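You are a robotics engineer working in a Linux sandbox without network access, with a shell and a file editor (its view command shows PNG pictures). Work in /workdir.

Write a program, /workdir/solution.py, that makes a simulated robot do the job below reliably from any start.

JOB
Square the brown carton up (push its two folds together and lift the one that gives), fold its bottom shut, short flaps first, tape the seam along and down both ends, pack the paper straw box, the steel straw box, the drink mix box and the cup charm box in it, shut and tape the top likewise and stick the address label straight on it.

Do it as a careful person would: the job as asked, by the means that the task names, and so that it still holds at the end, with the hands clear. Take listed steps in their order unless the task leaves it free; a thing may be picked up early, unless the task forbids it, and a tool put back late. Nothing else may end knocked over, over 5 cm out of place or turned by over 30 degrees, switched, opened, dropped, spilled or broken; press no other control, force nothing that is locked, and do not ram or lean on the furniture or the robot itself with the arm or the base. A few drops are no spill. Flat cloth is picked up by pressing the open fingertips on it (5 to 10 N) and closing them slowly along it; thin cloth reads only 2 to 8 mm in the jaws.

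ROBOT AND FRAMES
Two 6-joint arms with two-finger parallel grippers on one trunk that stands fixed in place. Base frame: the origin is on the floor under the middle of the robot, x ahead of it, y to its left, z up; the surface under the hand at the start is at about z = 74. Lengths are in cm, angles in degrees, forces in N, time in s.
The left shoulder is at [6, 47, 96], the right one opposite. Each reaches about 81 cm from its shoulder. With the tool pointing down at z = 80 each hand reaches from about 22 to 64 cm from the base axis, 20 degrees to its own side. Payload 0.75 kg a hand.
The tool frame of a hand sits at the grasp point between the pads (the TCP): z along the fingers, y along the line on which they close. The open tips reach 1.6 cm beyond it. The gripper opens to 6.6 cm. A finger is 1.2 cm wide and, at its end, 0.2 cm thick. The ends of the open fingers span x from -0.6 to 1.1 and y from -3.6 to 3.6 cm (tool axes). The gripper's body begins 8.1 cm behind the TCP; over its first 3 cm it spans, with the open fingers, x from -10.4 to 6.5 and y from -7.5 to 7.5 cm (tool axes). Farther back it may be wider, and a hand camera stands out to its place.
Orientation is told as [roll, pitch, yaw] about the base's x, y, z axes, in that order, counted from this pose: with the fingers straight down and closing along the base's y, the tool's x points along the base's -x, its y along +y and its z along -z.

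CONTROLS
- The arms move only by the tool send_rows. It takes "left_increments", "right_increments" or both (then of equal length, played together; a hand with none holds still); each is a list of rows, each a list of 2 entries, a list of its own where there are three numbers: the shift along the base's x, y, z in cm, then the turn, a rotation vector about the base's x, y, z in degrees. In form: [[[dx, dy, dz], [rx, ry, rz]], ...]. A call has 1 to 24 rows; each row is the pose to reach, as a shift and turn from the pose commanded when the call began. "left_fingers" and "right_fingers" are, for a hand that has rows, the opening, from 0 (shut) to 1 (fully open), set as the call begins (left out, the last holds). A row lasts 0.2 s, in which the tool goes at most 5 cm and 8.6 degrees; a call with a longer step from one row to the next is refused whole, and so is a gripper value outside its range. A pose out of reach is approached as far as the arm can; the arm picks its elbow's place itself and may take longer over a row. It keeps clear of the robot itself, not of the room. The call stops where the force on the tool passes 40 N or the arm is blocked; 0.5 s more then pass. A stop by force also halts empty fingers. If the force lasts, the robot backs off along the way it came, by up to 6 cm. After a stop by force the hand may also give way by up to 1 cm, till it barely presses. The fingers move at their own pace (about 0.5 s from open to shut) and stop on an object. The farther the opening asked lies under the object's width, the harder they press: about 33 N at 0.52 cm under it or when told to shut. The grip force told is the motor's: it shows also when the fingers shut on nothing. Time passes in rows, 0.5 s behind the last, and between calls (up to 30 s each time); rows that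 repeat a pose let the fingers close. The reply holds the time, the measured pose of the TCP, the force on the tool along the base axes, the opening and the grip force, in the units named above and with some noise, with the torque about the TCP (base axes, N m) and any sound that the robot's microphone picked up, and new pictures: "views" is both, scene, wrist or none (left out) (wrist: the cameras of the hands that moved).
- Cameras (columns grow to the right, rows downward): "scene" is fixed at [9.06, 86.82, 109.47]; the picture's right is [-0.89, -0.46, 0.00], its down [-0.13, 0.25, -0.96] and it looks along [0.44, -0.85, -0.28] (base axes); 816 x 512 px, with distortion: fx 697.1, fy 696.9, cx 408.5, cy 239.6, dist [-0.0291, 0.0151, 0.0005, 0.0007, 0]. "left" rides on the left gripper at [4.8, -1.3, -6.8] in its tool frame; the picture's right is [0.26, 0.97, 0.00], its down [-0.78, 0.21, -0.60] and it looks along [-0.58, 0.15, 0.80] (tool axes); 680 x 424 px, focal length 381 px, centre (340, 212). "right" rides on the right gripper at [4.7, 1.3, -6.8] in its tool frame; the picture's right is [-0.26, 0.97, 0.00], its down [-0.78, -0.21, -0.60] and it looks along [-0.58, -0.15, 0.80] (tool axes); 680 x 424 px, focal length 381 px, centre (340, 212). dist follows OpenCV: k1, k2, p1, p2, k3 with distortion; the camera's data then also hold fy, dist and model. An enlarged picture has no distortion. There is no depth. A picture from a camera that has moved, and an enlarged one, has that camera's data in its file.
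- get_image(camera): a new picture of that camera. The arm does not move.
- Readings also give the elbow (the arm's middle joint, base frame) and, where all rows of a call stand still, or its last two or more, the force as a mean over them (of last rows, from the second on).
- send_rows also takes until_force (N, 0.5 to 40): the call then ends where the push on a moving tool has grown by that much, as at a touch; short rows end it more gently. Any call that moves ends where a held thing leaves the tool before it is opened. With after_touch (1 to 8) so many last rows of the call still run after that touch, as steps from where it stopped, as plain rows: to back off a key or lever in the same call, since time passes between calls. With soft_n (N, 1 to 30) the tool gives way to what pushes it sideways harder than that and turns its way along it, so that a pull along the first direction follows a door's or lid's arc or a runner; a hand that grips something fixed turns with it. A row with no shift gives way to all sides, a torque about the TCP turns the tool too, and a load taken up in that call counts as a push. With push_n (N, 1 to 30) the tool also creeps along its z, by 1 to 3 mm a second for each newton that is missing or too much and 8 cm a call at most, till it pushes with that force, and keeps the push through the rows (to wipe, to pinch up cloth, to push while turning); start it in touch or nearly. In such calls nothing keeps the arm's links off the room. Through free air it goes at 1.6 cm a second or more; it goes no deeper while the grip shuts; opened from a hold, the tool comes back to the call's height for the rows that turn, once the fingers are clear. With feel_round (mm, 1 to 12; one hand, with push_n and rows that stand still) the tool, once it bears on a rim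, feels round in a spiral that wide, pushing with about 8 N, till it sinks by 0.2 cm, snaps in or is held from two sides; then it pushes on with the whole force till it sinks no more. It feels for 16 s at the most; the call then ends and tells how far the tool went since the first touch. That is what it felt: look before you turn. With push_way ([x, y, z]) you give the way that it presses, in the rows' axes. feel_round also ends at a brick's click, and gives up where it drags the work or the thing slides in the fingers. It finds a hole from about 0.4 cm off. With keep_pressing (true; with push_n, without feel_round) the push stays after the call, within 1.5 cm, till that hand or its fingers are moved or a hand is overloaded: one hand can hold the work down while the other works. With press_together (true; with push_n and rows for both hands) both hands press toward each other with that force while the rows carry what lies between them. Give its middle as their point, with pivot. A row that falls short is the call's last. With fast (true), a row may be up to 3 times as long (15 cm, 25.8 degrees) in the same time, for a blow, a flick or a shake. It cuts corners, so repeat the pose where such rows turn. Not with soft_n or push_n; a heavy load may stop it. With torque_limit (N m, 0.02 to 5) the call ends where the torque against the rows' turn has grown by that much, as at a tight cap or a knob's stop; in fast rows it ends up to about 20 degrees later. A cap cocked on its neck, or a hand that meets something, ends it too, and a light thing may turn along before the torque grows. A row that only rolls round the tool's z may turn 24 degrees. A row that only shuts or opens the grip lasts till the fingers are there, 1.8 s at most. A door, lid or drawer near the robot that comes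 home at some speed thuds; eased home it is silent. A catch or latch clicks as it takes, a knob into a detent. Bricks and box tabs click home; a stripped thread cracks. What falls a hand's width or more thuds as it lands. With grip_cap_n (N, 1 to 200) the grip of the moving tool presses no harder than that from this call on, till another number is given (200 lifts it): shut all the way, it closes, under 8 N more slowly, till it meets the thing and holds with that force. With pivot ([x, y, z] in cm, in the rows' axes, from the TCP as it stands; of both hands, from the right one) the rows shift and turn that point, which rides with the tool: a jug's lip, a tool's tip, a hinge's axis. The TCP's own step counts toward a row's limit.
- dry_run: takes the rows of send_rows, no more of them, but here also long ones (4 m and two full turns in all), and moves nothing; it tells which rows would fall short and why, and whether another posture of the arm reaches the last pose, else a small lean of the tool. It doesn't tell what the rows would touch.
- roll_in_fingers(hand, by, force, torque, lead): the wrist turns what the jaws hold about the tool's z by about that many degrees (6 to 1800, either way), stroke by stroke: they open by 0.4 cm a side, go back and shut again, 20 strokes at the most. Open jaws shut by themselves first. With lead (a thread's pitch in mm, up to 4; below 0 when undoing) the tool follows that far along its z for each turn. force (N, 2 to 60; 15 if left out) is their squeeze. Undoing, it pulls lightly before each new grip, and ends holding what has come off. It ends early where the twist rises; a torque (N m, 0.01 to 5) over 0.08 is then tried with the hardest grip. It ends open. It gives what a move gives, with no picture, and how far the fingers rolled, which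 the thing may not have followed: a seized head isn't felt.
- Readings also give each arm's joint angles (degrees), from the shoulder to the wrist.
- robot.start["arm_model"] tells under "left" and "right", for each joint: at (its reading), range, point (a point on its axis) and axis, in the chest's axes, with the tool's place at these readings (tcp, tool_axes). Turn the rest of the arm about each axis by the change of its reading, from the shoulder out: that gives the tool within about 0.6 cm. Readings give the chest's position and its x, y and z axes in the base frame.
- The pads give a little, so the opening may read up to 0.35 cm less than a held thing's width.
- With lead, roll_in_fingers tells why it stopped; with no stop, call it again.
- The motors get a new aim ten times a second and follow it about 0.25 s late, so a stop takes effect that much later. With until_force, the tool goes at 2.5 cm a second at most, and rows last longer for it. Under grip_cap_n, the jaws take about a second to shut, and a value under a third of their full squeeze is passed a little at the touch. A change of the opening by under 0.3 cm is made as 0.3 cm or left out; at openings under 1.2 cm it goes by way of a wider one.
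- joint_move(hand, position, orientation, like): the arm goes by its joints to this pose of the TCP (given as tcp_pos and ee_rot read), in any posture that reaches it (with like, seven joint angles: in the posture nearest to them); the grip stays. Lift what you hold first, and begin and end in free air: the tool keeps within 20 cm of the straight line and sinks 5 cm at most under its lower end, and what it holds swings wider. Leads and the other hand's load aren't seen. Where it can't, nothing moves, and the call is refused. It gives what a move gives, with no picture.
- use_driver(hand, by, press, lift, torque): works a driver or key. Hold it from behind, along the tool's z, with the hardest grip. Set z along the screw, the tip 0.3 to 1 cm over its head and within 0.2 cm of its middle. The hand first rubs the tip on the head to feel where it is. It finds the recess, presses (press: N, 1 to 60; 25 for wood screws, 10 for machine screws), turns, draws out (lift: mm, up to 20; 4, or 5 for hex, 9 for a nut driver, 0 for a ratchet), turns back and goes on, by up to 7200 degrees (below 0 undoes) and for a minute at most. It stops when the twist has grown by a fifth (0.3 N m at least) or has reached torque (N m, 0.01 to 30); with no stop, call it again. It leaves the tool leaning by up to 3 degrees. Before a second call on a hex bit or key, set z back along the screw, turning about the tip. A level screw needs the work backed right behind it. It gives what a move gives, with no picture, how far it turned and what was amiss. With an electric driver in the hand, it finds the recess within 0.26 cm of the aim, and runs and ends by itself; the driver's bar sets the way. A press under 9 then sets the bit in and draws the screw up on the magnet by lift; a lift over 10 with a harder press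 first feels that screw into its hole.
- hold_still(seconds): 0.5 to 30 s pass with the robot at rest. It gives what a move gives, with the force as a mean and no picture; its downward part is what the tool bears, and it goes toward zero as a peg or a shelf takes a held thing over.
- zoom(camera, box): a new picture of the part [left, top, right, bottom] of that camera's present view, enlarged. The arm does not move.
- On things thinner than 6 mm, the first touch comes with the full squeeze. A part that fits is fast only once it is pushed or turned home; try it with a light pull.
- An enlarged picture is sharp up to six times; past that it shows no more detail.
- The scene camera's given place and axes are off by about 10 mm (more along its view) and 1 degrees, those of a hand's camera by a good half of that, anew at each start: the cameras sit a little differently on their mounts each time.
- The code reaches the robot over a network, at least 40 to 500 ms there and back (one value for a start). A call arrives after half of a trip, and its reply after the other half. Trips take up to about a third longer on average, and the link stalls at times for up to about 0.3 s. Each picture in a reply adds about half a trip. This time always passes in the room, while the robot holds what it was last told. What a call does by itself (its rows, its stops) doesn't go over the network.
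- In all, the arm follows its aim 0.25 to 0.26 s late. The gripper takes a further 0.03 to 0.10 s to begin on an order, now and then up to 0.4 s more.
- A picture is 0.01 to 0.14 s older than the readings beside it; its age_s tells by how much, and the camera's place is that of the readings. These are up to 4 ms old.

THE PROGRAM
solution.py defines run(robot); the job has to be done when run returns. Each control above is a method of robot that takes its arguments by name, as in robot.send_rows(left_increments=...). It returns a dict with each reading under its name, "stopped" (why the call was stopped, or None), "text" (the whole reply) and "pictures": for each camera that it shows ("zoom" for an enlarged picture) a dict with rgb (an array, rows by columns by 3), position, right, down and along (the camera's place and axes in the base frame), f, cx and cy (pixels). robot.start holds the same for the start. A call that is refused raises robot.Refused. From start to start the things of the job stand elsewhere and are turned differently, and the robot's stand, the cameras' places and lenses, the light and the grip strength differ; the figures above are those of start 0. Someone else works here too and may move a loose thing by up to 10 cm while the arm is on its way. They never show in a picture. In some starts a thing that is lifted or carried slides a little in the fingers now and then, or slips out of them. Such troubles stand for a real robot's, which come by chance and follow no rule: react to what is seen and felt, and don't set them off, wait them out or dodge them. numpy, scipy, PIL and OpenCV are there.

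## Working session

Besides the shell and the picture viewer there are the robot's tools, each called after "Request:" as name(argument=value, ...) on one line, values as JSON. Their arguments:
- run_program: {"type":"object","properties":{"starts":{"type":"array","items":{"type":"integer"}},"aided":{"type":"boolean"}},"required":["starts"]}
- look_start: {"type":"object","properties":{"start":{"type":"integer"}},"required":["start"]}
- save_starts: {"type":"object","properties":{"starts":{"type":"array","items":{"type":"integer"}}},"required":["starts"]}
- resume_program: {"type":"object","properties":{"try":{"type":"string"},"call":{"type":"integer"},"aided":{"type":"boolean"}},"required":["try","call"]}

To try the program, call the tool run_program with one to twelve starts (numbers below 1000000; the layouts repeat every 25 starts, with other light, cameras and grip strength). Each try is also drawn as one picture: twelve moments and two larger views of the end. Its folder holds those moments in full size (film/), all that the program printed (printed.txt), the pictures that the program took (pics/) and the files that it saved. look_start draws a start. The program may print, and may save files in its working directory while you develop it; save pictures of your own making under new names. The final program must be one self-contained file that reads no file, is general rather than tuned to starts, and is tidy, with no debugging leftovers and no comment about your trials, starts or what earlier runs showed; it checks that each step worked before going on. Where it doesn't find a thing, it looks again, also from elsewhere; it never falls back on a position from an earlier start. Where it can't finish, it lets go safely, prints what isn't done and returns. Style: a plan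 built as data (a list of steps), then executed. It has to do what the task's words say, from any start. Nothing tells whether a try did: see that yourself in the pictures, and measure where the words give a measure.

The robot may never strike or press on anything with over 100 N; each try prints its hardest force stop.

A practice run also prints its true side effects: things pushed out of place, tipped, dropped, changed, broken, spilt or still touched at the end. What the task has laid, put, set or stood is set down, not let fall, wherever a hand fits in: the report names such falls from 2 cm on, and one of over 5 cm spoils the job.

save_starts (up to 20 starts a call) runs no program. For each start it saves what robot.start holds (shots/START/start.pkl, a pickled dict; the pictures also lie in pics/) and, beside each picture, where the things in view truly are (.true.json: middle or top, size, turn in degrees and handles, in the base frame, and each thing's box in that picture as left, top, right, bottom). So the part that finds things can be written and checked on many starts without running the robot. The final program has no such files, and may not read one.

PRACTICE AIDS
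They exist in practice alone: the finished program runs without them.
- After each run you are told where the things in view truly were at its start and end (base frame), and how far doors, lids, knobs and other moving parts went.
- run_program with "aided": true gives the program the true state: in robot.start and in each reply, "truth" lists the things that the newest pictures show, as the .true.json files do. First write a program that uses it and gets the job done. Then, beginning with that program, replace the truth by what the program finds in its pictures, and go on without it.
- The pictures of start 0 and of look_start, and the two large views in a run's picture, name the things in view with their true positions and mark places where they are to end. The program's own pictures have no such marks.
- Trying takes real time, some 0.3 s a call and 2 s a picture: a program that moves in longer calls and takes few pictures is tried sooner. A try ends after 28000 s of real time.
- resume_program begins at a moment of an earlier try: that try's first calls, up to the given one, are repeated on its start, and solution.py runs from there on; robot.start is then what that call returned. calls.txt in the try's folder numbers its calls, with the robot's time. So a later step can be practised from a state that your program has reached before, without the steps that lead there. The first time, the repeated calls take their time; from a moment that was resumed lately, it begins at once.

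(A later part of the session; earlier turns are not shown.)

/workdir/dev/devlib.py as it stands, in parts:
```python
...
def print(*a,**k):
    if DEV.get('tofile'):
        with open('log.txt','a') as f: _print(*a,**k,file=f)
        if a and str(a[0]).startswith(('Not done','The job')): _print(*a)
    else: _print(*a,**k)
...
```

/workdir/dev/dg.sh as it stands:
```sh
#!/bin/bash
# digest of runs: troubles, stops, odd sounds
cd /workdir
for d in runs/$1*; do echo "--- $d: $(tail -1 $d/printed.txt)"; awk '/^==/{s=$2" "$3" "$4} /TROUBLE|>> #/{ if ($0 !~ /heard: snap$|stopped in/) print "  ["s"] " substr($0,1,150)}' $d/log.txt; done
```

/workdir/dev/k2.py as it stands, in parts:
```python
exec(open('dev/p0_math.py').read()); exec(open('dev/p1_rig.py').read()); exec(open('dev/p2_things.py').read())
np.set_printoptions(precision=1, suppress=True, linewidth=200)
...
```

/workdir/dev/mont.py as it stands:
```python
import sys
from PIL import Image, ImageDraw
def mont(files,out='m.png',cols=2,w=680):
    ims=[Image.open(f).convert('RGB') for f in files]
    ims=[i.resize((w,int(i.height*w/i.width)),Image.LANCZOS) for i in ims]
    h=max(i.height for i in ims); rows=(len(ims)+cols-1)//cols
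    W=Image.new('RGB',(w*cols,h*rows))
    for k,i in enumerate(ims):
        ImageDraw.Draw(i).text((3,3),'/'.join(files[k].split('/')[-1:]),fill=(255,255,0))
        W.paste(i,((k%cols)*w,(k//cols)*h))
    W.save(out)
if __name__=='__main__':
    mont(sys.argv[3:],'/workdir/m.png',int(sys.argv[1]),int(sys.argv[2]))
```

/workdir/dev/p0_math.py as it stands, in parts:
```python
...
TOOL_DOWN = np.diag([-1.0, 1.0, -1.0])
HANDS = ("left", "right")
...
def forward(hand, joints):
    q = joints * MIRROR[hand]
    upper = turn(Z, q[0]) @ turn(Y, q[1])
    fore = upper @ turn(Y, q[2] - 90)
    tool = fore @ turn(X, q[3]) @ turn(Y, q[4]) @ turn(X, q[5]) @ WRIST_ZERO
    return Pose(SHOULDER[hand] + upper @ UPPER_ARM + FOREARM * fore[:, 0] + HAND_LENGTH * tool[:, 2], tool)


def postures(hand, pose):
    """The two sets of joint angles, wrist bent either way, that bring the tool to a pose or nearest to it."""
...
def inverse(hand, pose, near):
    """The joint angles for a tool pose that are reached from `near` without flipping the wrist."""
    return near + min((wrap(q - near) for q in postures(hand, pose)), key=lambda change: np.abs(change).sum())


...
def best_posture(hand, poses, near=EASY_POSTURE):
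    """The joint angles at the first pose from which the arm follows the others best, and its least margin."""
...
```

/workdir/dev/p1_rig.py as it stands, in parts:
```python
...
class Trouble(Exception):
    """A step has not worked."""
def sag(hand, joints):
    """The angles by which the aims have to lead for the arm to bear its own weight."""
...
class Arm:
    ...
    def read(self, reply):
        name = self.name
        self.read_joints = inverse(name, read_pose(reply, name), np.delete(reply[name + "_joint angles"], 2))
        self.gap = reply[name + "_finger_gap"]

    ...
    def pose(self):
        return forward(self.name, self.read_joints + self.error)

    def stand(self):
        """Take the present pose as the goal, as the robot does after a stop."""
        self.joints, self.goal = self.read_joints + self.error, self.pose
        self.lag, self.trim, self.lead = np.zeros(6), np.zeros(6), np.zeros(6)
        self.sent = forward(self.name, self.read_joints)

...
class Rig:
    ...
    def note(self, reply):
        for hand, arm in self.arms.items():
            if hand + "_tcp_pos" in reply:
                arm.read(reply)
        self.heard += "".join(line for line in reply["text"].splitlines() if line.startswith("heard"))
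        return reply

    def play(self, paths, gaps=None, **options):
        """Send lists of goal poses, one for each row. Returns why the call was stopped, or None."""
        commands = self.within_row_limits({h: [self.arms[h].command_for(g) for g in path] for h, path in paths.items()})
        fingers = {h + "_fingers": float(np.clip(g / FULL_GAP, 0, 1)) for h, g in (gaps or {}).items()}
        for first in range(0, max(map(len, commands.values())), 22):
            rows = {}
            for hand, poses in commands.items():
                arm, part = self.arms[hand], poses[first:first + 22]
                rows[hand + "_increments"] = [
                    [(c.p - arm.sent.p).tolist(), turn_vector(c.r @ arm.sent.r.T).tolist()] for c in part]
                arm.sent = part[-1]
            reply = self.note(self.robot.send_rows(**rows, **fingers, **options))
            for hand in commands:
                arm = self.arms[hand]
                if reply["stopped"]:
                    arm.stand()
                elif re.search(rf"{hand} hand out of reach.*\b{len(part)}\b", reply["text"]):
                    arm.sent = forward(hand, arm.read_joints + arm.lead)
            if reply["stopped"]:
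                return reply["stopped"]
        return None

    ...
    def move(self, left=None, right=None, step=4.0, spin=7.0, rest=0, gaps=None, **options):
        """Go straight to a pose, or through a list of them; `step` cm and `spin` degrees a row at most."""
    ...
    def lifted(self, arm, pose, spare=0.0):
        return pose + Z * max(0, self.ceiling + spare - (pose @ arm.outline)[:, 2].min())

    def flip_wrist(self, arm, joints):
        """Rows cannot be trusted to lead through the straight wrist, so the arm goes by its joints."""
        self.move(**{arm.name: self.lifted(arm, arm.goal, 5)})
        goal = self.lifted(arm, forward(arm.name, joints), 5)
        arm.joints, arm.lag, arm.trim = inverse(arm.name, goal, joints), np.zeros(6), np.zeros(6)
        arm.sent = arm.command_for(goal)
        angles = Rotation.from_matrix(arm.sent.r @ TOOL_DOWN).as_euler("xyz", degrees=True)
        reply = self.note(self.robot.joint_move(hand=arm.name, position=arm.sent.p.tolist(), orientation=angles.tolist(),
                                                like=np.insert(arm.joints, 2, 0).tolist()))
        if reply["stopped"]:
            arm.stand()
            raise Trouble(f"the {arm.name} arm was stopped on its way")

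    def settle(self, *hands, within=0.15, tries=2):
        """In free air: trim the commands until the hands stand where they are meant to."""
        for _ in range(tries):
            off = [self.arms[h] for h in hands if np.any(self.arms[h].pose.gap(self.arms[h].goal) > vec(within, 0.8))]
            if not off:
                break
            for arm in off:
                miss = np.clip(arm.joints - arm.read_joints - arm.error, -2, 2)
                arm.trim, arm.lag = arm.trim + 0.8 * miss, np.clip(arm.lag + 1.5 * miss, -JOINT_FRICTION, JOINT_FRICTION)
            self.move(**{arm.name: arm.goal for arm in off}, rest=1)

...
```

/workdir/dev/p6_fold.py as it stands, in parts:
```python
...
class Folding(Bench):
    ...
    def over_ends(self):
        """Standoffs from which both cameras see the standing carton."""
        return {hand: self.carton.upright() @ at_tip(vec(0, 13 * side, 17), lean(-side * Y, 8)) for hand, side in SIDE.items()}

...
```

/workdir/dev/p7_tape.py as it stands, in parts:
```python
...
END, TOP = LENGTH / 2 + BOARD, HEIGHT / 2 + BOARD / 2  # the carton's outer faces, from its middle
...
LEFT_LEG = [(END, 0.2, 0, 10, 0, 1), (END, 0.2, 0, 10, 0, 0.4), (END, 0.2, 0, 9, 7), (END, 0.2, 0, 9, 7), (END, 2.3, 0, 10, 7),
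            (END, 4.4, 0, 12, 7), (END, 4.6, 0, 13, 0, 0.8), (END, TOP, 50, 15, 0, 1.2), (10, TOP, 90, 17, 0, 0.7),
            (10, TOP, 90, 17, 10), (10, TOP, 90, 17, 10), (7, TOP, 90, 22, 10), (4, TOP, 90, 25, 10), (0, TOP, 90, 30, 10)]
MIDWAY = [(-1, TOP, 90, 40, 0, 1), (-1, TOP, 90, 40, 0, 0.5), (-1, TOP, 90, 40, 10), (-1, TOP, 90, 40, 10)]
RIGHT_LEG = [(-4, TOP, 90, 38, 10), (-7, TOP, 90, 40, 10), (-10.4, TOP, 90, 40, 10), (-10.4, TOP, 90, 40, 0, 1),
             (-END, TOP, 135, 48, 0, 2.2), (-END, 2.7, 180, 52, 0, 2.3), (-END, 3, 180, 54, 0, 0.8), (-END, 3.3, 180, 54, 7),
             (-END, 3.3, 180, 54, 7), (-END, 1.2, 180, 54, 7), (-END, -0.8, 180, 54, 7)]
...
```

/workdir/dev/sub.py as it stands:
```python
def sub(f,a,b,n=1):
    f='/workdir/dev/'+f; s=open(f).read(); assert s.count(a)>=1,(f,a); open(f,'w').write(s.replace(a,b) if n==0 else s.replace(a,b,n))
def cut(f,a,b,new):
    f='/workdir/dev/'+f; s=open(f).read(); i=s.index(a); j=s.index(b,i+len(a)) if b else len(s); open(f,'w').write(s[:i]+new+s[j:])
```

View /workdir/m.png

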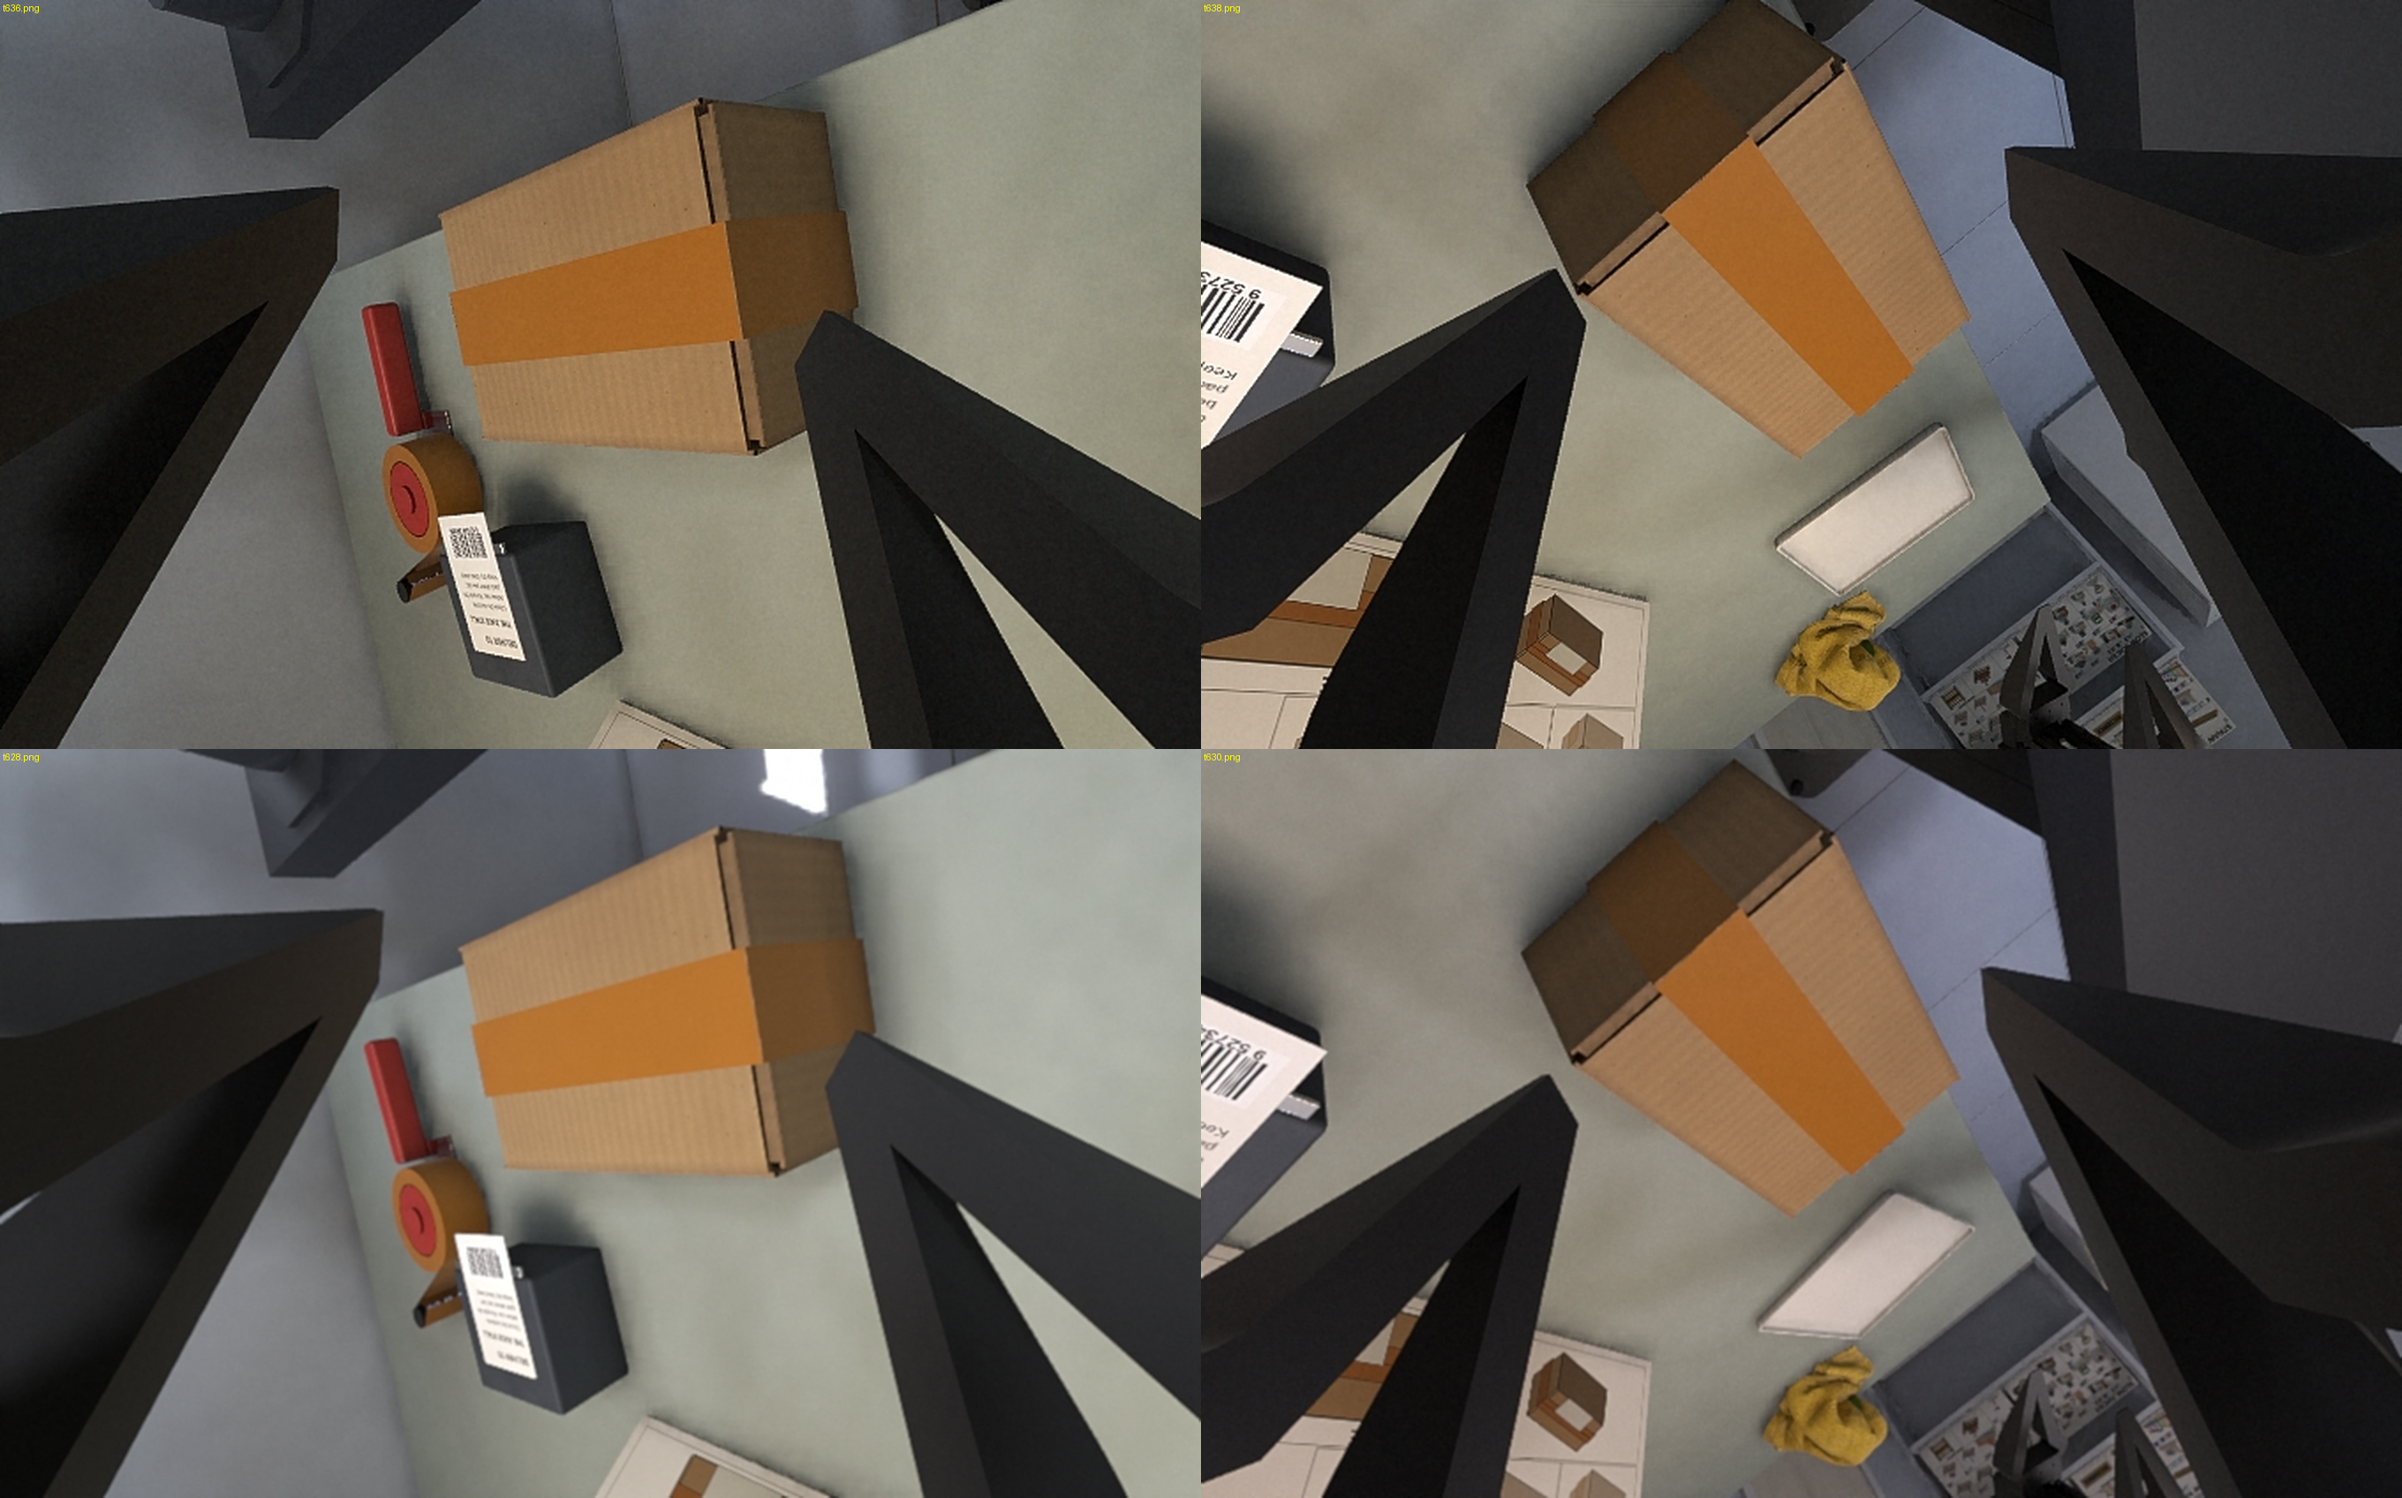

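```bash
cd /workdir && cat > dev/ld.py <<'E'
import glob,pickle,io,sys,numpy as np
src=''.join(open(f).read() for f in sorted(glob.glob('/workdir/dev/p[0-9]*.py')))+open('/workdir/dev/devlib.py').read()
exec(src)
def load(path):
    n,st_,s=pickle.load(open(path,'rb'))
    class U(pickle.Unpickler):
        def persistent_load(s,n): return globals()[n]
    return U(io.BytesIO(s)).load()[0]
E
cat > /tmp/a.py <<'E'
exec(open('/workdir/dev/ld.py').read())
for f in glob.glob('runs/104_start1[01][45]/ck_*crease*.pkl'):
    j=load(f); g=j.over_ends()
    print(f,j.carton.pose.p, j.carton.pose.yaw)
    for h in HANDS: print(' ',h,j.rig.arms[h].joints.round(),j.rig.arms[h].goal.p,[q.round() for q in postures(h,g[h])],best_posture(h,[g[h]],j.rig.arms[h].joints))
E
python3 /tmp/a.py; awk '$1>=508 && $1<=520' runs/104_start104/trace.txt | cut -c1-170; grep -h " join " runs/104*/trace.txt | awk '{print $3,$4}' | sort | uniq -c; cat dev/sim.py dev/s2.py | head -120
```

```text
runs/104_start105/ck_0491_crease_long_flaps.pkl [37.64  0.21 78.98] 93.99964042474194
  left [  32.  -38.  137. -118.  -45. -117.] [ 23.62  21.06 109.86] [array([ 45.,  16.,  85.,   5.,  73., -42.]), array([  45.,   16.,   85., -175.,  -73.,  138.])] (array([ 45.28,  15.94,  85.34,   5.46,  72.71, -42.07]), 25.0)
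  right [  30.  -25.  121. -130.  -67. -144.] [ 24.13 -20.13 110.13] [array([ 44.,  20.,  80.,   6.,  76., -52.]), array([  44.,   20.,   80., -174.,  -76.,  128.])] (array([ 43.64,  19.61,  79.83,   6.35,  75.52, -51.68]), 25.0)
runs/104_start105/ck_0170_crease_long_flaps.pkl [39.11 -5.82 85.8 ] 86.90579338018678
  left [ 60.   4.  63.  -1. 106. -10.] [ 25.25  14.17 117.51] [array([ 47.,  31.,  48.,   6.,  95., -45.]), array([  47.,   31.,   48., -174.,  -95.,  135.])] (array([ 47.32,  31.21,  48.06,   5.75,  95.11, -44.98]), 25.0)
  right [  13.  -40.  125. -120.  -69. -114.] [ 25.01 -26.08 116.66] [array([ 38.,  10.,  81.,   6.,  84., -49.]), array([  38.,   10.,   81., -174.,  -84.,  131.])] (array([ 38.01,   9.71,  81.07,   6.05,  83.98, -49.25]), 25.0)
runs/104_start104/ck_0525_crease_long_flaps.pkl [39.03  0.25 78.98] 95.68253896202353
  left [ 54.  -9.  91.   0.  90. -16.] [ 25.79  19.81 110.69] [array([ 44.,  17.,  83.,   5.,  73., -41.]), array([  44.,   17.,   83., -175.,  -73.,  139.])] (array([ 44.43,  17.19,  83.49,   5.35,  73.24, -41.16]), 25.0)
  right [ 74. -14. 102. -32.  81. -45.] [ 25.04 -19.05 110.47] [array([ 42.,  22.,  75.,   7.,  77., -55.]), array([  42.,   22.,   75., -173.,  -77.,  125.])] (array([ 42.14,  22.47,  75.39,   6.58,  77.44, -54.71]), 25.0)
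runs/104_start104/ck_0558_crease_long_flaps.pkl [39.    0.12 78.98] 95.10241915180377
  left [ 62. -10.  93. -11.  89. -25.] [ 25.09  19.49 110.66] [array([ 44.,  18.,  83.,   5.,  73., -42.]), array([  44.,   18.,   83., -175.,  -73.,  138.])] (array([ 44.42,  17.51,  83.01,   5.41,  73.45, -41.75]), 25.0)
  right [ 62.  -9.  92. -11.  89. -25.] [ 25.07 -19.26 110.69] [array([ 42.,  22.,  76.,   7.,  77., -54.]), array([  42.,   22.,   76., -173.,  -77.,  126.])] (array([ 42.18,  21.97,  76.17,   6.54,  77.09, -54.12]), 25.0)
runs/104_start104/ck_0185_crease_long_flaps.pkl [39.72 -5.26 85.8 ] 89.59754302090676
  left [ 53.   2.  66.  11. 103.   3.] [ 25.95  14.64 117.48] [array([ 47.,  30.,  51.,   6.,  94., -43.]), array([  47.,   30.,   51., -174.,  -94.,  137.])] (array([ 46.98,  29.66,  50.67,   5.5 ,  93.82, -42.77]), 25.0)
  right [  14.  -39.  124. -120.  -67. -114.] [ 25.56 -25.69 116.71] [array([ 37.,  13.,  77.,   6.,  85., -52.]), array([  37.,   13.,   77., -174.,  -85.,  128.])] (array([ 37.44,  12.55,  77.12,   6.33,  85.43, -52.39]), 25.0)
runs/104_start104/ck_0514_crease_long_flaps.pkl [39.45  0.33 78.98] 94.53054203042002
  left [  30.  -34.  135. -116.  -46. -120.] [ 25.35  20.75 109.86] [array([ 44.,  18.,  82.,   6.,  74., -43.]), array([  44.,   18.,   82., -174.,  -74.,  137.])] (array([ 43.66,  18.07,  82.17,   5.54,  73.85, -43.07]), 25.0)
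  right [  28.  -23.  119. -129.  -68. -146.] [ 25.76 -20.43 110.18] [array([ 42.,  23.,  75.,   6.,  77., -54.]), array([  42.,   23.,   75., -174.,  -77.,  126.])] (array([ 42.11,  22.69,  75.05,   6.49,  77.44, -53.56]), 25.0)
runs/104_start115/ck_0540_crease_long_flaps.pkl [39.65  0.26 78.98] 93.2680745154007
  left [  26.  -28.  127. -121.  -60. -136.] [ 25.8   20.87 110.01] [array([ 43.,  19.,  81.,   6.,  74., -45.]), array([  43.,   19.,   81., -174.,  -74.,  135.])] (array([ 43.22,  18.92,  80.89,   5.71,  74.45, -44.77]), 25.0)
  right [  28.  -22.  119. -129.  -68. -146.] [ 25.9  -20.29 110.16] [array([ 42.,  22.,  76.,   6.,  77., -52.]), array([  42.,   22.,   76., -174.,  -77.,  128.])] (array([ 42.15,  22.33,  75.61,   6.38,  77.09, -52.27]), 25.0)
runs/104_start115/ck_0559_crease_long_flaps.pkl [39.84  0.61 78.98] 93.50464510058467
  left [ 10.   5.  94.  44. 100. -17.] [ 35.57  27.89 107.15] [array([ 43.,  19.,  81.,   6.,  74., -45.]), array([  43.,   19.,   81., -174.,  -74.,  135.])] (array([ 42.79,  18.65,  81.3 ,   5.73,  74.33, -44.98]), 25.0)
  right [ 11.   5.  94.  44.  99. -17.] [ 35.51 -27.41 107.12] [array([ 42.,  23.,  74.,   6.,  78., -52.]), array([  42.,   23.,   74., -174.,  -78.,  128.])] (array([ 42.26,  23.21,  74.23,   6.38,  77.61, -52.35]), 25.0)
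runs/104_start115/ck_0192_crease_long_flaps.pkl [37.57 -5.94 85.8 ] 88.1812156154472
  left [ 62.   3.  64.  -1. 106.  -8.] [ 23.9   13.69 117.54] [array([ 49.,  28.,  54.,   5.,  93., -42.]), array([  49.,   28.,   54., -175.,  -93.,  138.])] (array([ 49.03,  27.79,  53.78,   5.43,  92.53, -42.27]), 25.0)
  right [  12.  -36.  119. -124.  -80. -130.] [ 23.92 -26.39 116.83] [array([ 39.,   8.,  84.,   6.,  83., -50.]), array([  39.,    8.,   84., -174.,  -83.,  130.])] (array([ 38.9 ,   7.71,  83.76,   6.1 ,  83.33, -49.72]), 25.0)
runs/104_start115/ck_0592_crease_long_flaps.pkl [39.65  0.32 78.98] 93.44538549718243
  left [ 54.  -9.  91.   0.  90. -16.] [ 26.    19.82 110.72] [array([ 43.,  19.,  81.,   6.,  74., -45.]), array([  43.,   19.,   81., -174.,  -74.,  135.])] (array([ 43.21,  18.78,  81.1 ,   5.69,  74.36, -44.6 ]), 25.0)
  right [ 61.  -8.  91. -11.  89. -26.] [ 25.79 -19.07 110.67] [array([ 42.,  22.,  75.,   6.,  77., -52.]), array([  42.,   22.,   75., -174.,  -77.,  128.])] (array([ 42.16,  22.48,  75.37,   6.39,  77.19, -52.43]), 25.0)
runs/104_start114/ck_0183_crease_long_flaps.pkl [38.82 -4.73 85.8 ] 87.06620278208524
  left [ 59.   2.  65.  -1. 105. -11.] [ 25.21  14.9  117.55] [array([ 47.,  28.,  53.,   6.,  93., -46.]), array([  47.,   28.,   53., -174.,  -93.,  134.])] (array([ 46.74,  28.22,  53.07,   5.77,  93.14, -45.59]), 25.0)
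  right [  16.  -39.  125. -121.  -66. -112.] [ 25.08 -25.25 116.71] [array([ 39.,  11.,  80.,   6.,  84., -48.]), array([  39.,   11.,   80., -174.,  -84.,  132.])] (array([ 39.4 ,  10.69,  79.73,   5.94,  84.21, -47.99]), 25.0)
508 send fold_long_flaps:1224 <module>:74 | [39.2 15.1 86.8] F[ 7 -4 -8] g3.04 | [ 38.  -15.7  87.9] F[ 7  1 -7] g3.04
509 send travel:371 look:820 | [ 30.1  15.8 102.2] F[ 8 -3  0] g6.59 | [ 37.9 -15.8  87.9] F[ 5  4 -6] g3.04
510 send travel:371 look:820 | [ 25.1  20.6 109.6] F[ 8 -2  3] g6.59 | [ 37.9 -15.8  88. ] F[ 4  3 -5] g3.04
512 send travel:371 look:820 | [ 25.   20.6 109.5] F[ 4 -1  3] g6.59 | [ 32.8 -16.4 100.4] F[ 8  3 -1] g6.59
513 send travel:371 look:820 | [ 25.   20.6 109.5] F[4 0 1] g6.59 | [ 26.6 -20.4 110.8] F[6 2 3] g6.59
515 send flip_wrist:378 travel:364 | [ 25.   20.6 109.5] F[ 3 -1  1] g6.59 | [ 26.6 -20.4 110.8] F[6 2 3] g6.59
518 send withdraw:1764 <module>:74 | [ 25.   20.6 109.4] F[ 3 -1  2] g6.59 | [ 26.5 -20.4 110.8] F[5 2 1] g6.59
519 send withdraw:1764 <module>:74 | [ 25.   20.6 109.4] F[3 0 1] g6.59 | [ 26.5 -20.4 110.8] F[5 2 2] g6.59
520 send travel:371 look:820 | [ 17.1  24.1 116.7] F[ 2  0 -7] g6.59 | [ 26.5 -20.4 110.8] F[4 2 2] g6.59
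    103 flip_wrist:383 travel:364
# kinematic dry run of the steps on all layouts: reach, joint margins, clashes with the fixed things
import sys,json,pickle
exec(open('/workdir/dev/clash.py').read())
np.set_printoptions(precision=1, suppress=True, linewidth=200)
def layout(s):
    t={}
    for f in glob.glob(f'/workdir/shots/{s}/**/*.true.json',recursive=True):
        d=json.load(open(f)); d=d if isinstance(d,list) else d.get('things',d)
        for o in d: t[o['name']]=o
    return t
class Fake:
    def __init__(s,start): s.start=start
def dbg(*a,**k): pass
def ck(*a): pass
ROWS=[]; HOOK={}
def play(s,paths,gaps=None,**o):
    for h,g in (gaps or {}).items(): s.arms[h].gap=max(g,2.17 if HOOK['step'].startswith('take_gun') else 4.2 if HOOK['step'].startswith('pack') else .3)
    for row in zip(*paths.values()):
        for h,g in zip(paths,row):
            a=s.arms[h]; old=a.joints; a.sent=a.command_for(g); a.read_joints=a.joints.copy(); a.jump=np.abs(a.joints-old).max()
        ROWS.append((HOOK['step'],J.carton,{h:(a.goal,a.joints,a.gap,getattr(a,'jump',0),h in paths) for h,a in s.arms.items()},HOOK.get('look'),J.held))
def flip(s,arm,joints):
    goal=s.lifted(arm,forward(arm.name,joints),5); arm.joints=inverse(arm.name,goal,joints); arm.read_joints=arm.joints.copy(); arm.goal=goal; HOOK['flips'].append(HOOK['step']+':'+arm.name[0])
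Rig.play=play; Rig.flip_wrist=flip; Rig.settle=lambda s,*a,**k:None; Eyes.shoot=lambda s,h:None
def find_carton(s,loose=(),hands=HANDS):
    for h in hands: s.eyes.look(h,s.carton.pose.p,-SIDE[h]*55,52,48)
    s.set_carton(s.carton)
def hover(s,hand,blocks_at,pose,standoff,find): s.rig.travel(**{hand:standoff(pose)},gaps={hand:FULL_GAP}); return pose
Bench.hover=hover
Bench.find_gun=lambda s,p:p
Packing.check_packed=lambda s,n,near:s.eyes.look('left',near.p,-90,80,32)
def shows_tape(*a): return True
def lsee(*a,**k): pass
Bench.find_label=lambda s,p:(s.eyes.look('right',p.p,20,70,36),p)[1]
class FV:
    camera=None
    def slide_score(s,*a): return [0]
Eyes.shoot=lambda s,h:FV()
def fit_edges(views,build,g,*a): return vec(0,0,0,18),0,1
def gsee(*a,**k): pass
def see(*a,**k): pass
def fit_hold(views,tool,carton): return gun_hold(vec(-9.2,-1.6,-.9,0,HOOK.get('beta',112),0)),1
Bench.find_carton=find_carton; Bench.carton_is_there=lambda s,*h:True
def dry(s,plan,only=None,lim=.8,patch=None):
    global J
    t=layout(s); f=glob.glob(f'/workdir/shots/{s}/start.pkl')[0]; J=j=Job(Fake(pickle.load(open(f,'rb')))); ROWS.clear(); HOOK.update(flips=[],step='park')
    c=t['brown carton']; F=level([*c['centre'][:2],TABLE],c['yaw']+90); j.set_carton(flat_carton(F@Pose((0,-7,0))))
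    l=t['address label']; j.label=level(l['centre'],l['yaw']+90); j.gun=j.gun_home=level((*(j.label.p[:2]+(-9,-17)),76.9),0)
    j.goods={k:level(t[k]['centre'],t[k]['yaw']) for k in GOODS}
    j.goods_edge=min(p.p[1] for p in j.goods.values())
    fixed=[Box('feeder',j.label,[-3.35,-5.9,-7.5],[8.65,5.9,0]),Box('label',j.label,[-5.7,-3.8,-.1],[5.7,3.8,0]),Box('trunk',Pose(),[-10,-40,60],[12.5,40,90.5]),Box('wall',j.label*0 if 0 else Pose((0,j.label.p[1]-50,0)),[-20,-20,60],[90,0,160]),Box('card',Pose(),[70,-25,74],[80,25,100])]
    goods=[Box(k.split()[0],p,-GOODS[k][0]/2,GOODS[k][0]/2) for k,p in j.goods.items()]; gun=gun_boxes(j.gun); tr=t.get('white goods tray') or dict(centre=[*t['steel straw box']['centre'][:2],74.6],yaw=t['steel straw box']['yaw'],size=[22,22,1.2]); goods.append(Box('tray',level(tr['centre'],tr['yaw']),-np.array(tr['size'])/2,np.array(tr['size'])/2))
    j.rig.travel(**PARK)
    if patch: patch(j)
    for n in plan:
        n=n if isinstance(n,tuple) else (n,); HOOK['step']='_'.join(map(str,n)).replace(' ','')
        try: getattr(j,n[0])(*n[1:])
        except Trouble as e: print(s,n,'TROUBLE',e)
    worst={}; WHEN={}; FIRST={}
    for k,(step,carton,arms,look,hold) in enumerate(ROWS):
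        if only and not re.search(only,step): continue
        def note(key,v):
            if v<worst.get((step,key),99): worst[step,key]=v; WHEN[step,key]=k-FIRST.setdefault(step,k)
        FIRST.setdefault(step,k)
        B={}
        for h,(g,q,gap,jump,moved) in arms.items():
            if moved:
                m=joint_margin(q); sp=60.6-span(h,g)
                if m<4: note(h[0]+'.joint%d'%(1+np.argmin(np.minimum(q-JOINT_LOW,JOINT_HIGH-q))),m)
                if sp<1: note(h[0]+'.reach',sp)
                if jump>25: note(h[0]+'.jump',-jump)
            if k%3==0:
                B[h]=hand_boxes(h,g,gap)
                if h=='right' and hold=='gun': B[h]+=gun_boxes(g@gun_hold(vec(-9.2,-1.6,-.9,0,HOOK.get('beta',112),0)).inv())
        if k%3: continue
        body=[b for b in B['left']+B['right'] if not any(w in b.name for w in ('tip','finger','roller','blade'))]
        for A,Bs in ((body,carton_boxes(carton) if HOOK.get('carton') else []),(B['left'],fixed+(goods if j.goods else goods[-1:])+B['right']),(B['right'],fixed+(gun if hold!='gun' else [])),([b for b in B['left']+B['right'] if 'tip' not in b.name and 'finger' not in b.name],TABLEBOX)):
            for a in A:
                for b in Bs:
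                    if np.linalg.norm(a.P.p-b.P.p)-np.linalg.norm(a.h)-np.linalg.norm(b.h)<lim and not ('upper' in a.name and b.name=='trunk'):
                        d=dist(a,b)
                        if d<lim: note(a.name+'/'+b.name,d)
    out={}
    for (step,key),v in worst.items(): out.setdefault(step,[]).append((v,f'{key}:{v:.1f}@{WHEN[step,key]}'))
    print(s,'rows',len(ROWS),'flips',HOOK['flips'],*[f"\n    {k}: {' '.join(x[1] for x in sorted(v)[:6])}" for k,v in out.items()])
# usage: s2.py beta 'plan as python' layouts...
exec(open('/workdir/dev/sim.py').read())
import io,contextlib
HOOK['beta']=float(sys.argv[1]); HOOK['carton']=not __import__('os').environ.get('NC')
B,Tp='bottom','top'
def stand(j,y=-5,bottom=(42,86,42,86)):
    j.set_carton(Carton(j.work_place(y,11.8,np.column_stack([Y,X,-Z])),90).bent({(w,B):a for w,a in zip(WALLS,bottom)}))
def filled(j,y=-5,top=(42,86,42,86)):
    j.set_carton(Carton(j.work_place(y,5.0,np.column_stack([Y,-X,Z])),90).bent({**{(w,B):90 for w in WALLS},**{(w,Tp):a for w,a in zip(WALLS,top)}}))
def taped(j): stand(j,-18,(90,90,90,90))
def opened(j,top=(0,0,0,0)): filled(j,np.clip(j.goods_edge-18,-2,0)-1,top)
def sense(j,s):
    global ROLL_SENSE; ROLL_SENSE=s
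def shut(j): filled(j,-18,(90,90,90,90)); j.goods={}
Job.shut=shut
def empty(j): j.goods={}
Job.empty=empty; Job.taped=taped; Job.opened=opened; Job.sense=sense; Job.stand=stand; Job.filled=filled
for s in map(int,sys.argv[3:]):
    b=io.StringIO()
    with contextlib.redirect_stdout(b): dry(s,eval(sys.argv[2]),lim=1.2)
    print(''.join(l for l in b.getvalue().splitlines(True) if not l.startswith(('span','  heard','  bare','  gap'))),end='')
```

```bash
cd /workdir && python3 - <<'E'
exec(open('/workdir/dev/sub.py').read())
cut('p1_rig.py','    def flip_wrist(','    def settle(','''    def flip_wrist(self, arm, joints):
        """Rows cannot be trusted to lead through the straight wrist, so the arm goes by its joints: all the way, or just through."""
        self.move(**{arm.name: self.lifted(arm, arm.goal, 5)})
        for share in (1, min(1, (abs(arm.joints[4]) + 20) / (abs(arm.joints[4]) + abs(joints[4])))):
            wanted = arm.joints + share * (joints - arm.joints)
            goal = self.lifted(arm, forward(arm.name, wanted), 5)
            wanted = inverse(arm.name, goal, wanted)
            command = forward(arm.name, wanted - arm.error + sag(arm.name, wanted))
            angles = Rotation.from_matrix(command.r @ TOOL_DOWN).as_euler("xyz", degrees=True)
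            try:
                reply = self.note(self.robot.joint_move(hand=arm.name, position=command.p.tolist(), orientation=angles.tolist(),
                                                        like=np.insert(wanted, 2, 0).tolist()))
            except self.robot.Refused:
                continue
            arm.stand()
            if reply["stopped"]:
                break
            arm.joints, arm.goal, arm.sent = wanted, goal, command
            return
        raise Trouble(f"the {arm.name} arm does not get its wrist turned over")

''')
sub('p1_rig.py','''            if reply["stopped"]:
                return reply["stopped"]
        return None
''','''            if reply["stopped"]:
                return reply["stopped"]
        for hand in commands:
            arm = self.arms[hand]
            arm.joints = inverse(hand, arm.goal, arm.read_joints)
        return None
''')
sub('p7_tape.py','''(END, TOP, 50, 15, 0, 1.2), (10, TOP, 90, 17, 0, 0.7),
            (10, TOP, 90, 17, 10), (10, TOP, 90, 17, 10), (7, TOP, 90, 22, 10), (4, TOP, 90, 25, 10), (0, TOP, 90, 30, 10)]
''','''(END, TOP, 50, 15, 0, 1.2),
            (10, TOP, 90, 17, 0, 0.7), (10, TOP, 90, 17, 10), (10, TOP, 90, 17, 0, 0.7),  # it hops over the edge, lest it drag the carton
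            (8.2, TOP, 90, 19, 0, 0.7), (8.2, TOP, 90, 19, 10), (8.2, TOP, 90, 19, 0, 0.7), (6.4, TOP, 90, 22, 0, 0.7),
            (6.4, TOP, 90, 22, 10), (6.4, TOP, 90, 22, 10), (4, TOP, 90, 25, 10), (0, TOP, 90, 30, 10)]
''')
E
cat dev/sub.py; sed -i 's/heard: snap\$|stopped in/heard: (rip, )*snap(, rip)*$/' dev/dg.sh; dev/dg.sh 104 | grep -v "start104\|out of reach" | head -70
```

```text
def sub(f,a,b,n=1):
    f='/workdir/dev/'+f; s=open(f).read(); assert s.count(a)>=1,(f,a); open(f,'w').write(s.replace(a,b) if n==0 else s.replace(a,b,n))
def cut(f,a,b,new):
    f='/workdir/dev/'+f; s=open(f).read(); i=s.index(a); j=s.index(b,i+len(a)) if b else len(s); open(f,'w').write(s[:i]+new+s[j:])
--- runs/104_start101: The job is done.
--- runs/104_start102: The job is done.
  [pack cup charm] TROUBLE #431 the cup charm box is not between the fingers
  [fold_long_flaps top #477] TROUBLE #502 a long flap is not between the fingers
  [fold_long_flaps top #477]    >> #505 heard: thud
--- runs/104_start103: The job is done.
  [crease_long_flaps top #514] TROUBLE #516 it found no way there; nothing moved
  [crease_long_flaps top #525] TROUBLE #551 the long flaps spring back too far
  [crease_long_flaps top #558] TROUBLE #584 the long flaps spring back too far
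--- runs/104_start105: The job is done.
--- runs/104_start107: The job is done.
--- runs/104_start108: The job is done.
  [pack paper straw]    >> #382 stopped in row 5 (left hand): the held thing left the tool; the commanded pose is now the measured one
  [pack paper straw] TROUBLE #382 a move was stopped: stopped in row 5 (left hand): the held thing left the tool; the commanded pose is now the measured one
--- runs/104_start110: The job is done.
  [turn_over #306 cpu=33]    >> #311 stopped in row 5 (right hand): the force on the tool passed its limit at 55 N (the readings are from after the stop); the commanded pose is
  [turn_over #306 cpu=33] TROUBLE #311 a move was stopped: stopped in row 5 (right hand): the force on the tool passed its limit at 55 N (the readings are from after the stop);
--- runs/104_start111: The job is done.
--- runs/104_start113: The job is done.
--- runs/104_start114: Not done: tape the bottom; turn it over; spread its top flaps; pack the paper straw box; pack the steel straw box; pack the drink mix box; pack the cup charm box; fold the top shut; tape the top; stick the label on; press the label down.
  [check_tape #309 cpu=33] TROUBLE #334 the tape does not cover the seam and both ends
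  [check_tape #309 cpu=33] TROUBLE #339 the right hand cannot get to look there
  [check_tape #309 cpu=33] TROUBLE #344 the right hand cannot get to look there
--- runs/104_start115: Not done: fold the top shut; tape the top; stick the label on; press the label down.
  [align #53 cpu=9]    >> #62 stopped in row 2 (right hand): the force on the tool passed its limit at 41 N (the readings are from after the stop); the commanded pose is 
  [align #53 cpu=9] TROUBLE #62 a move was stopped: stopped in row 2 (right hand): the force on the tool passed its limit at 41 N (the readings are from after the stop); 
  [crease_long_flaps top #540] TROUBLE #542 it found no way there; nothing moved
  [crease_long_flaps top #559] TROUBLE #585 the long flaps spring back too far
  [crease_long_flaps top #592] TROUBLE #618 the long flaps spring back too far
```

```bash
cd /workdir && awk '$1>=304 && $1<=313' runs/104_start110/trace.txt | cut -c1-170; grep -A6 "== turn_over #306" runs/104_start110/log.txt | cut -c1-200; grep "^label\|^tape gun" runs/104_start110/log.txt | head -3; echo; awk '$1>=53 && $1<=63' runs/104_start115/trace.txt | cut -c1-170;  grep -B8 -A5 "== align #53" runs/104_start115/log.txt | cut -c1-200; ls runs/104_start1{02,10,15}/x*; python3 dev/mont.py 2 700 runs/104_start110/x*.jpg runs/104_start115/x0063*.jpg runs/104_start102/x*.jpg
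```

```text
305 send travel:371 look:820 | [ 40.1   4.4 109.6] F[0 0 1] g6.6 | [ 38.1 -39.2 106.6] F[2 0 3] g6.57
307 send travel:371 approach:996 | [40.3  0.3 99.6] F[1 0 3] g6.6 | [ 38.1 -34.8  97.5] F[0 0 5] g6.57
310 send approach:1004 turn_over:1523 | [40.3  0.3 99.6] F[1 0 4] g6.6 | [ 38.  -34.8  97.5] F[0 0 3] g6.57
311 send turn_over:1526 <module>:74 | [40.6 -2.5 88.3] F[ 7 -7 -8] g6.6 | [ 38.8 -32.1  88.7] F[ 7  0 -3] g6.57 stopped in row 5 (right hand): the force on the tool passe
313 send withdraw:1762 <module>:74 | [40.7 -2.5 89.5] F[ 0 -2 -5] g6.6 | [ 38.8 -32.1  88.7] F[ 8  0 -2] g6.57
== turn_over #306 cpu=33
glance #309 sup=0.66 p=[ 39.1 -17.9  85.8] yaw=91 ez=-1.00 o=90 b=91,90,95,90 ERR=[ 0.2 -0.  -0.1][-0.  0. -0.] o-0 bb5
   >> #311 stopped in row 5 (right hand): the force on the tool passed its limit at 55 N (the readings are from after the stop); the commanded pose is now the measured one
  a move was stopped: stopped in row 5 (right hand): the force on the tool passed its limit at 55 N (the readings are from after the stop); the commanded pose is now the measured one
TROUBLE #311 a move was stopped: stopped in row 5 (right hand): the force on the tool passed its limit at 55 N (the readings are from after the stop); the commanded pose is now the measured one
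  true p=[ 38.9 -17.9  85.9] yaw=91 ez=-1.00 o=90 b=90,90,90,90
carton #320 sup=0.71 p=[ 39.1 -17.6  85.8] yaw=91 ez=-1.00 o=90 b=89,95,95,95 ERR=[ 0.2  0.3 -0.1][-0.  0. -0.] o0 lb5 bb5 rb5
label #47 sup=0.90 p=[ 54.5 -32.3  81.5] yaw=2.3  err=[0.2 0.2 0. ] 0.3
tape gun #49 sup=0.71 p=[ 42.5 -47.7  76.9] yaw=0.4  err=[0.1 0.  0. ] -0.6
tape gun #298 sup=0.75 p=[ 42.  -47.7  76.9] yaw=0.3  err=[-0.  0.  0.] -0.7

53 send travel:371 survey:915 | [ 30.2  46.6 107.7] F[ 6 -1  3] g6.59 | [ 29.8 -46.1 107.8] F[3 0 2] g6.59
54 send travel:371 approach:996 | [46.1 13.4 92.4] F[-10   8  -1] g6.59 | [ 31.2 -30.2  90.3] F[2 0 3] g6.59
55 send travel:371 approach:996 | [44.6  7.7 88.3] F[-10  10   0] g6.59 | [ 29.6 -28.   87.9] F[2 0 4] g6.59
58 send approach:1004 align:1032 | [44.6  7.7 88.3] F[-10  11   0] g5.3 | [ 29.6 -28.   87.8] F[2 1 2] g0.0
59 send align:1034 <module>:74 | [44.5  7.9 77.5] F[ 2 -2  2] g5.3 | [ 29.5 -27.9  77. ] F[2 1 4] g0.0
60 send settle:398 align:1035 | [44.5  7.9 77.5] F[ 1 -1  3] g5.3 | [ 29.5 -27.8  77.5] F[ 4  6 -4] g0.0
61 send align:1036 <module>:74 | [44.4  8.  75.4] F[-7  7  7] g5.26 | [ 29.3 -28.1  75.5] F[-8 -5 18] g0.0
62 send align:1037 <module>:74 | [43.5  5.7 75.4] F[  8 -12   0] g5.3 | [ 29.3 -27.5  75.5] F[1 6 0] g0.06 stopped in row 2 (right hand): the force on the tool passed 
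== survey #45 cpu=7
label #47 sup=0.88 p=[ 58.5 -36.2  81.5] yaw=3.7  err=[-0.1  0.2  0. ] 0.7
tape gun #49 sup=0.79 p=[ 50.4 -54.5  76.9] yaw=5.4  err=[-0.2  0.1  0. ] -0.6
steel straw box #52 sup=0.93 p=[51.2 28.2 75.6] yaw=10.4  err=[-0.1  0.2  0. ] 0.4
paper straw box #52 sup=0.91 p=[49.9 35.3 76. ] yaw=10.7  err=[-0.2  0.2  0. ] 0.7
drink mix box #52 sup=0.75 p=[57.8 21.7 76.2] yaw=11.2  err=[0.1 0.1 0. ] 1.2
cup charm box #52 sup=0.60 p=[47.5 19.7 75.9] yaw=8.0  err=[ 0.  -0.1  0. ] -2.0
square the carton up
== align #53 cpu=9
glance #57 sup=0.84 p=[ 45.1 -13.   74.6] yaw=68 ez=0.00 o=2  ERR=[ 0.   0.3 -0. ][-0. -0.  1.] o-0 
   >> #62 stopped in row 2 (right hand): the force on the tool passed its limit at 41 N (the readings are from after the stop); the commanded pose is now the measured one
  a move was stopped: stopped in row 2 (right hand): the force on the tool passed its limit at 41 N (the readings are from after the stop); the commanded pose is now the measured one
TROUBLE #62 a move was stopped: stopped in row 2 (right hand): the force on the tool passed its limit at 41 N (the readings are from after the stop); the commanded pose is now the measured one
  true p=[ 45.  -13.9  74.6] yaw=69 ez=-0.00 o=2 
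runs/104_start102/x0432_trouble.jpg
runs/104_start102/x0503_trouble.jpg
runs/104_start110/x0312_trouble.jpg
runs/104_start115/x0063_trouble.jpg
runs/104_start115/x0543_trouble.jpg
runs/104_start115/x0586_trouble.jpg
runs/104_start115/x0619_trouble.jpg
```

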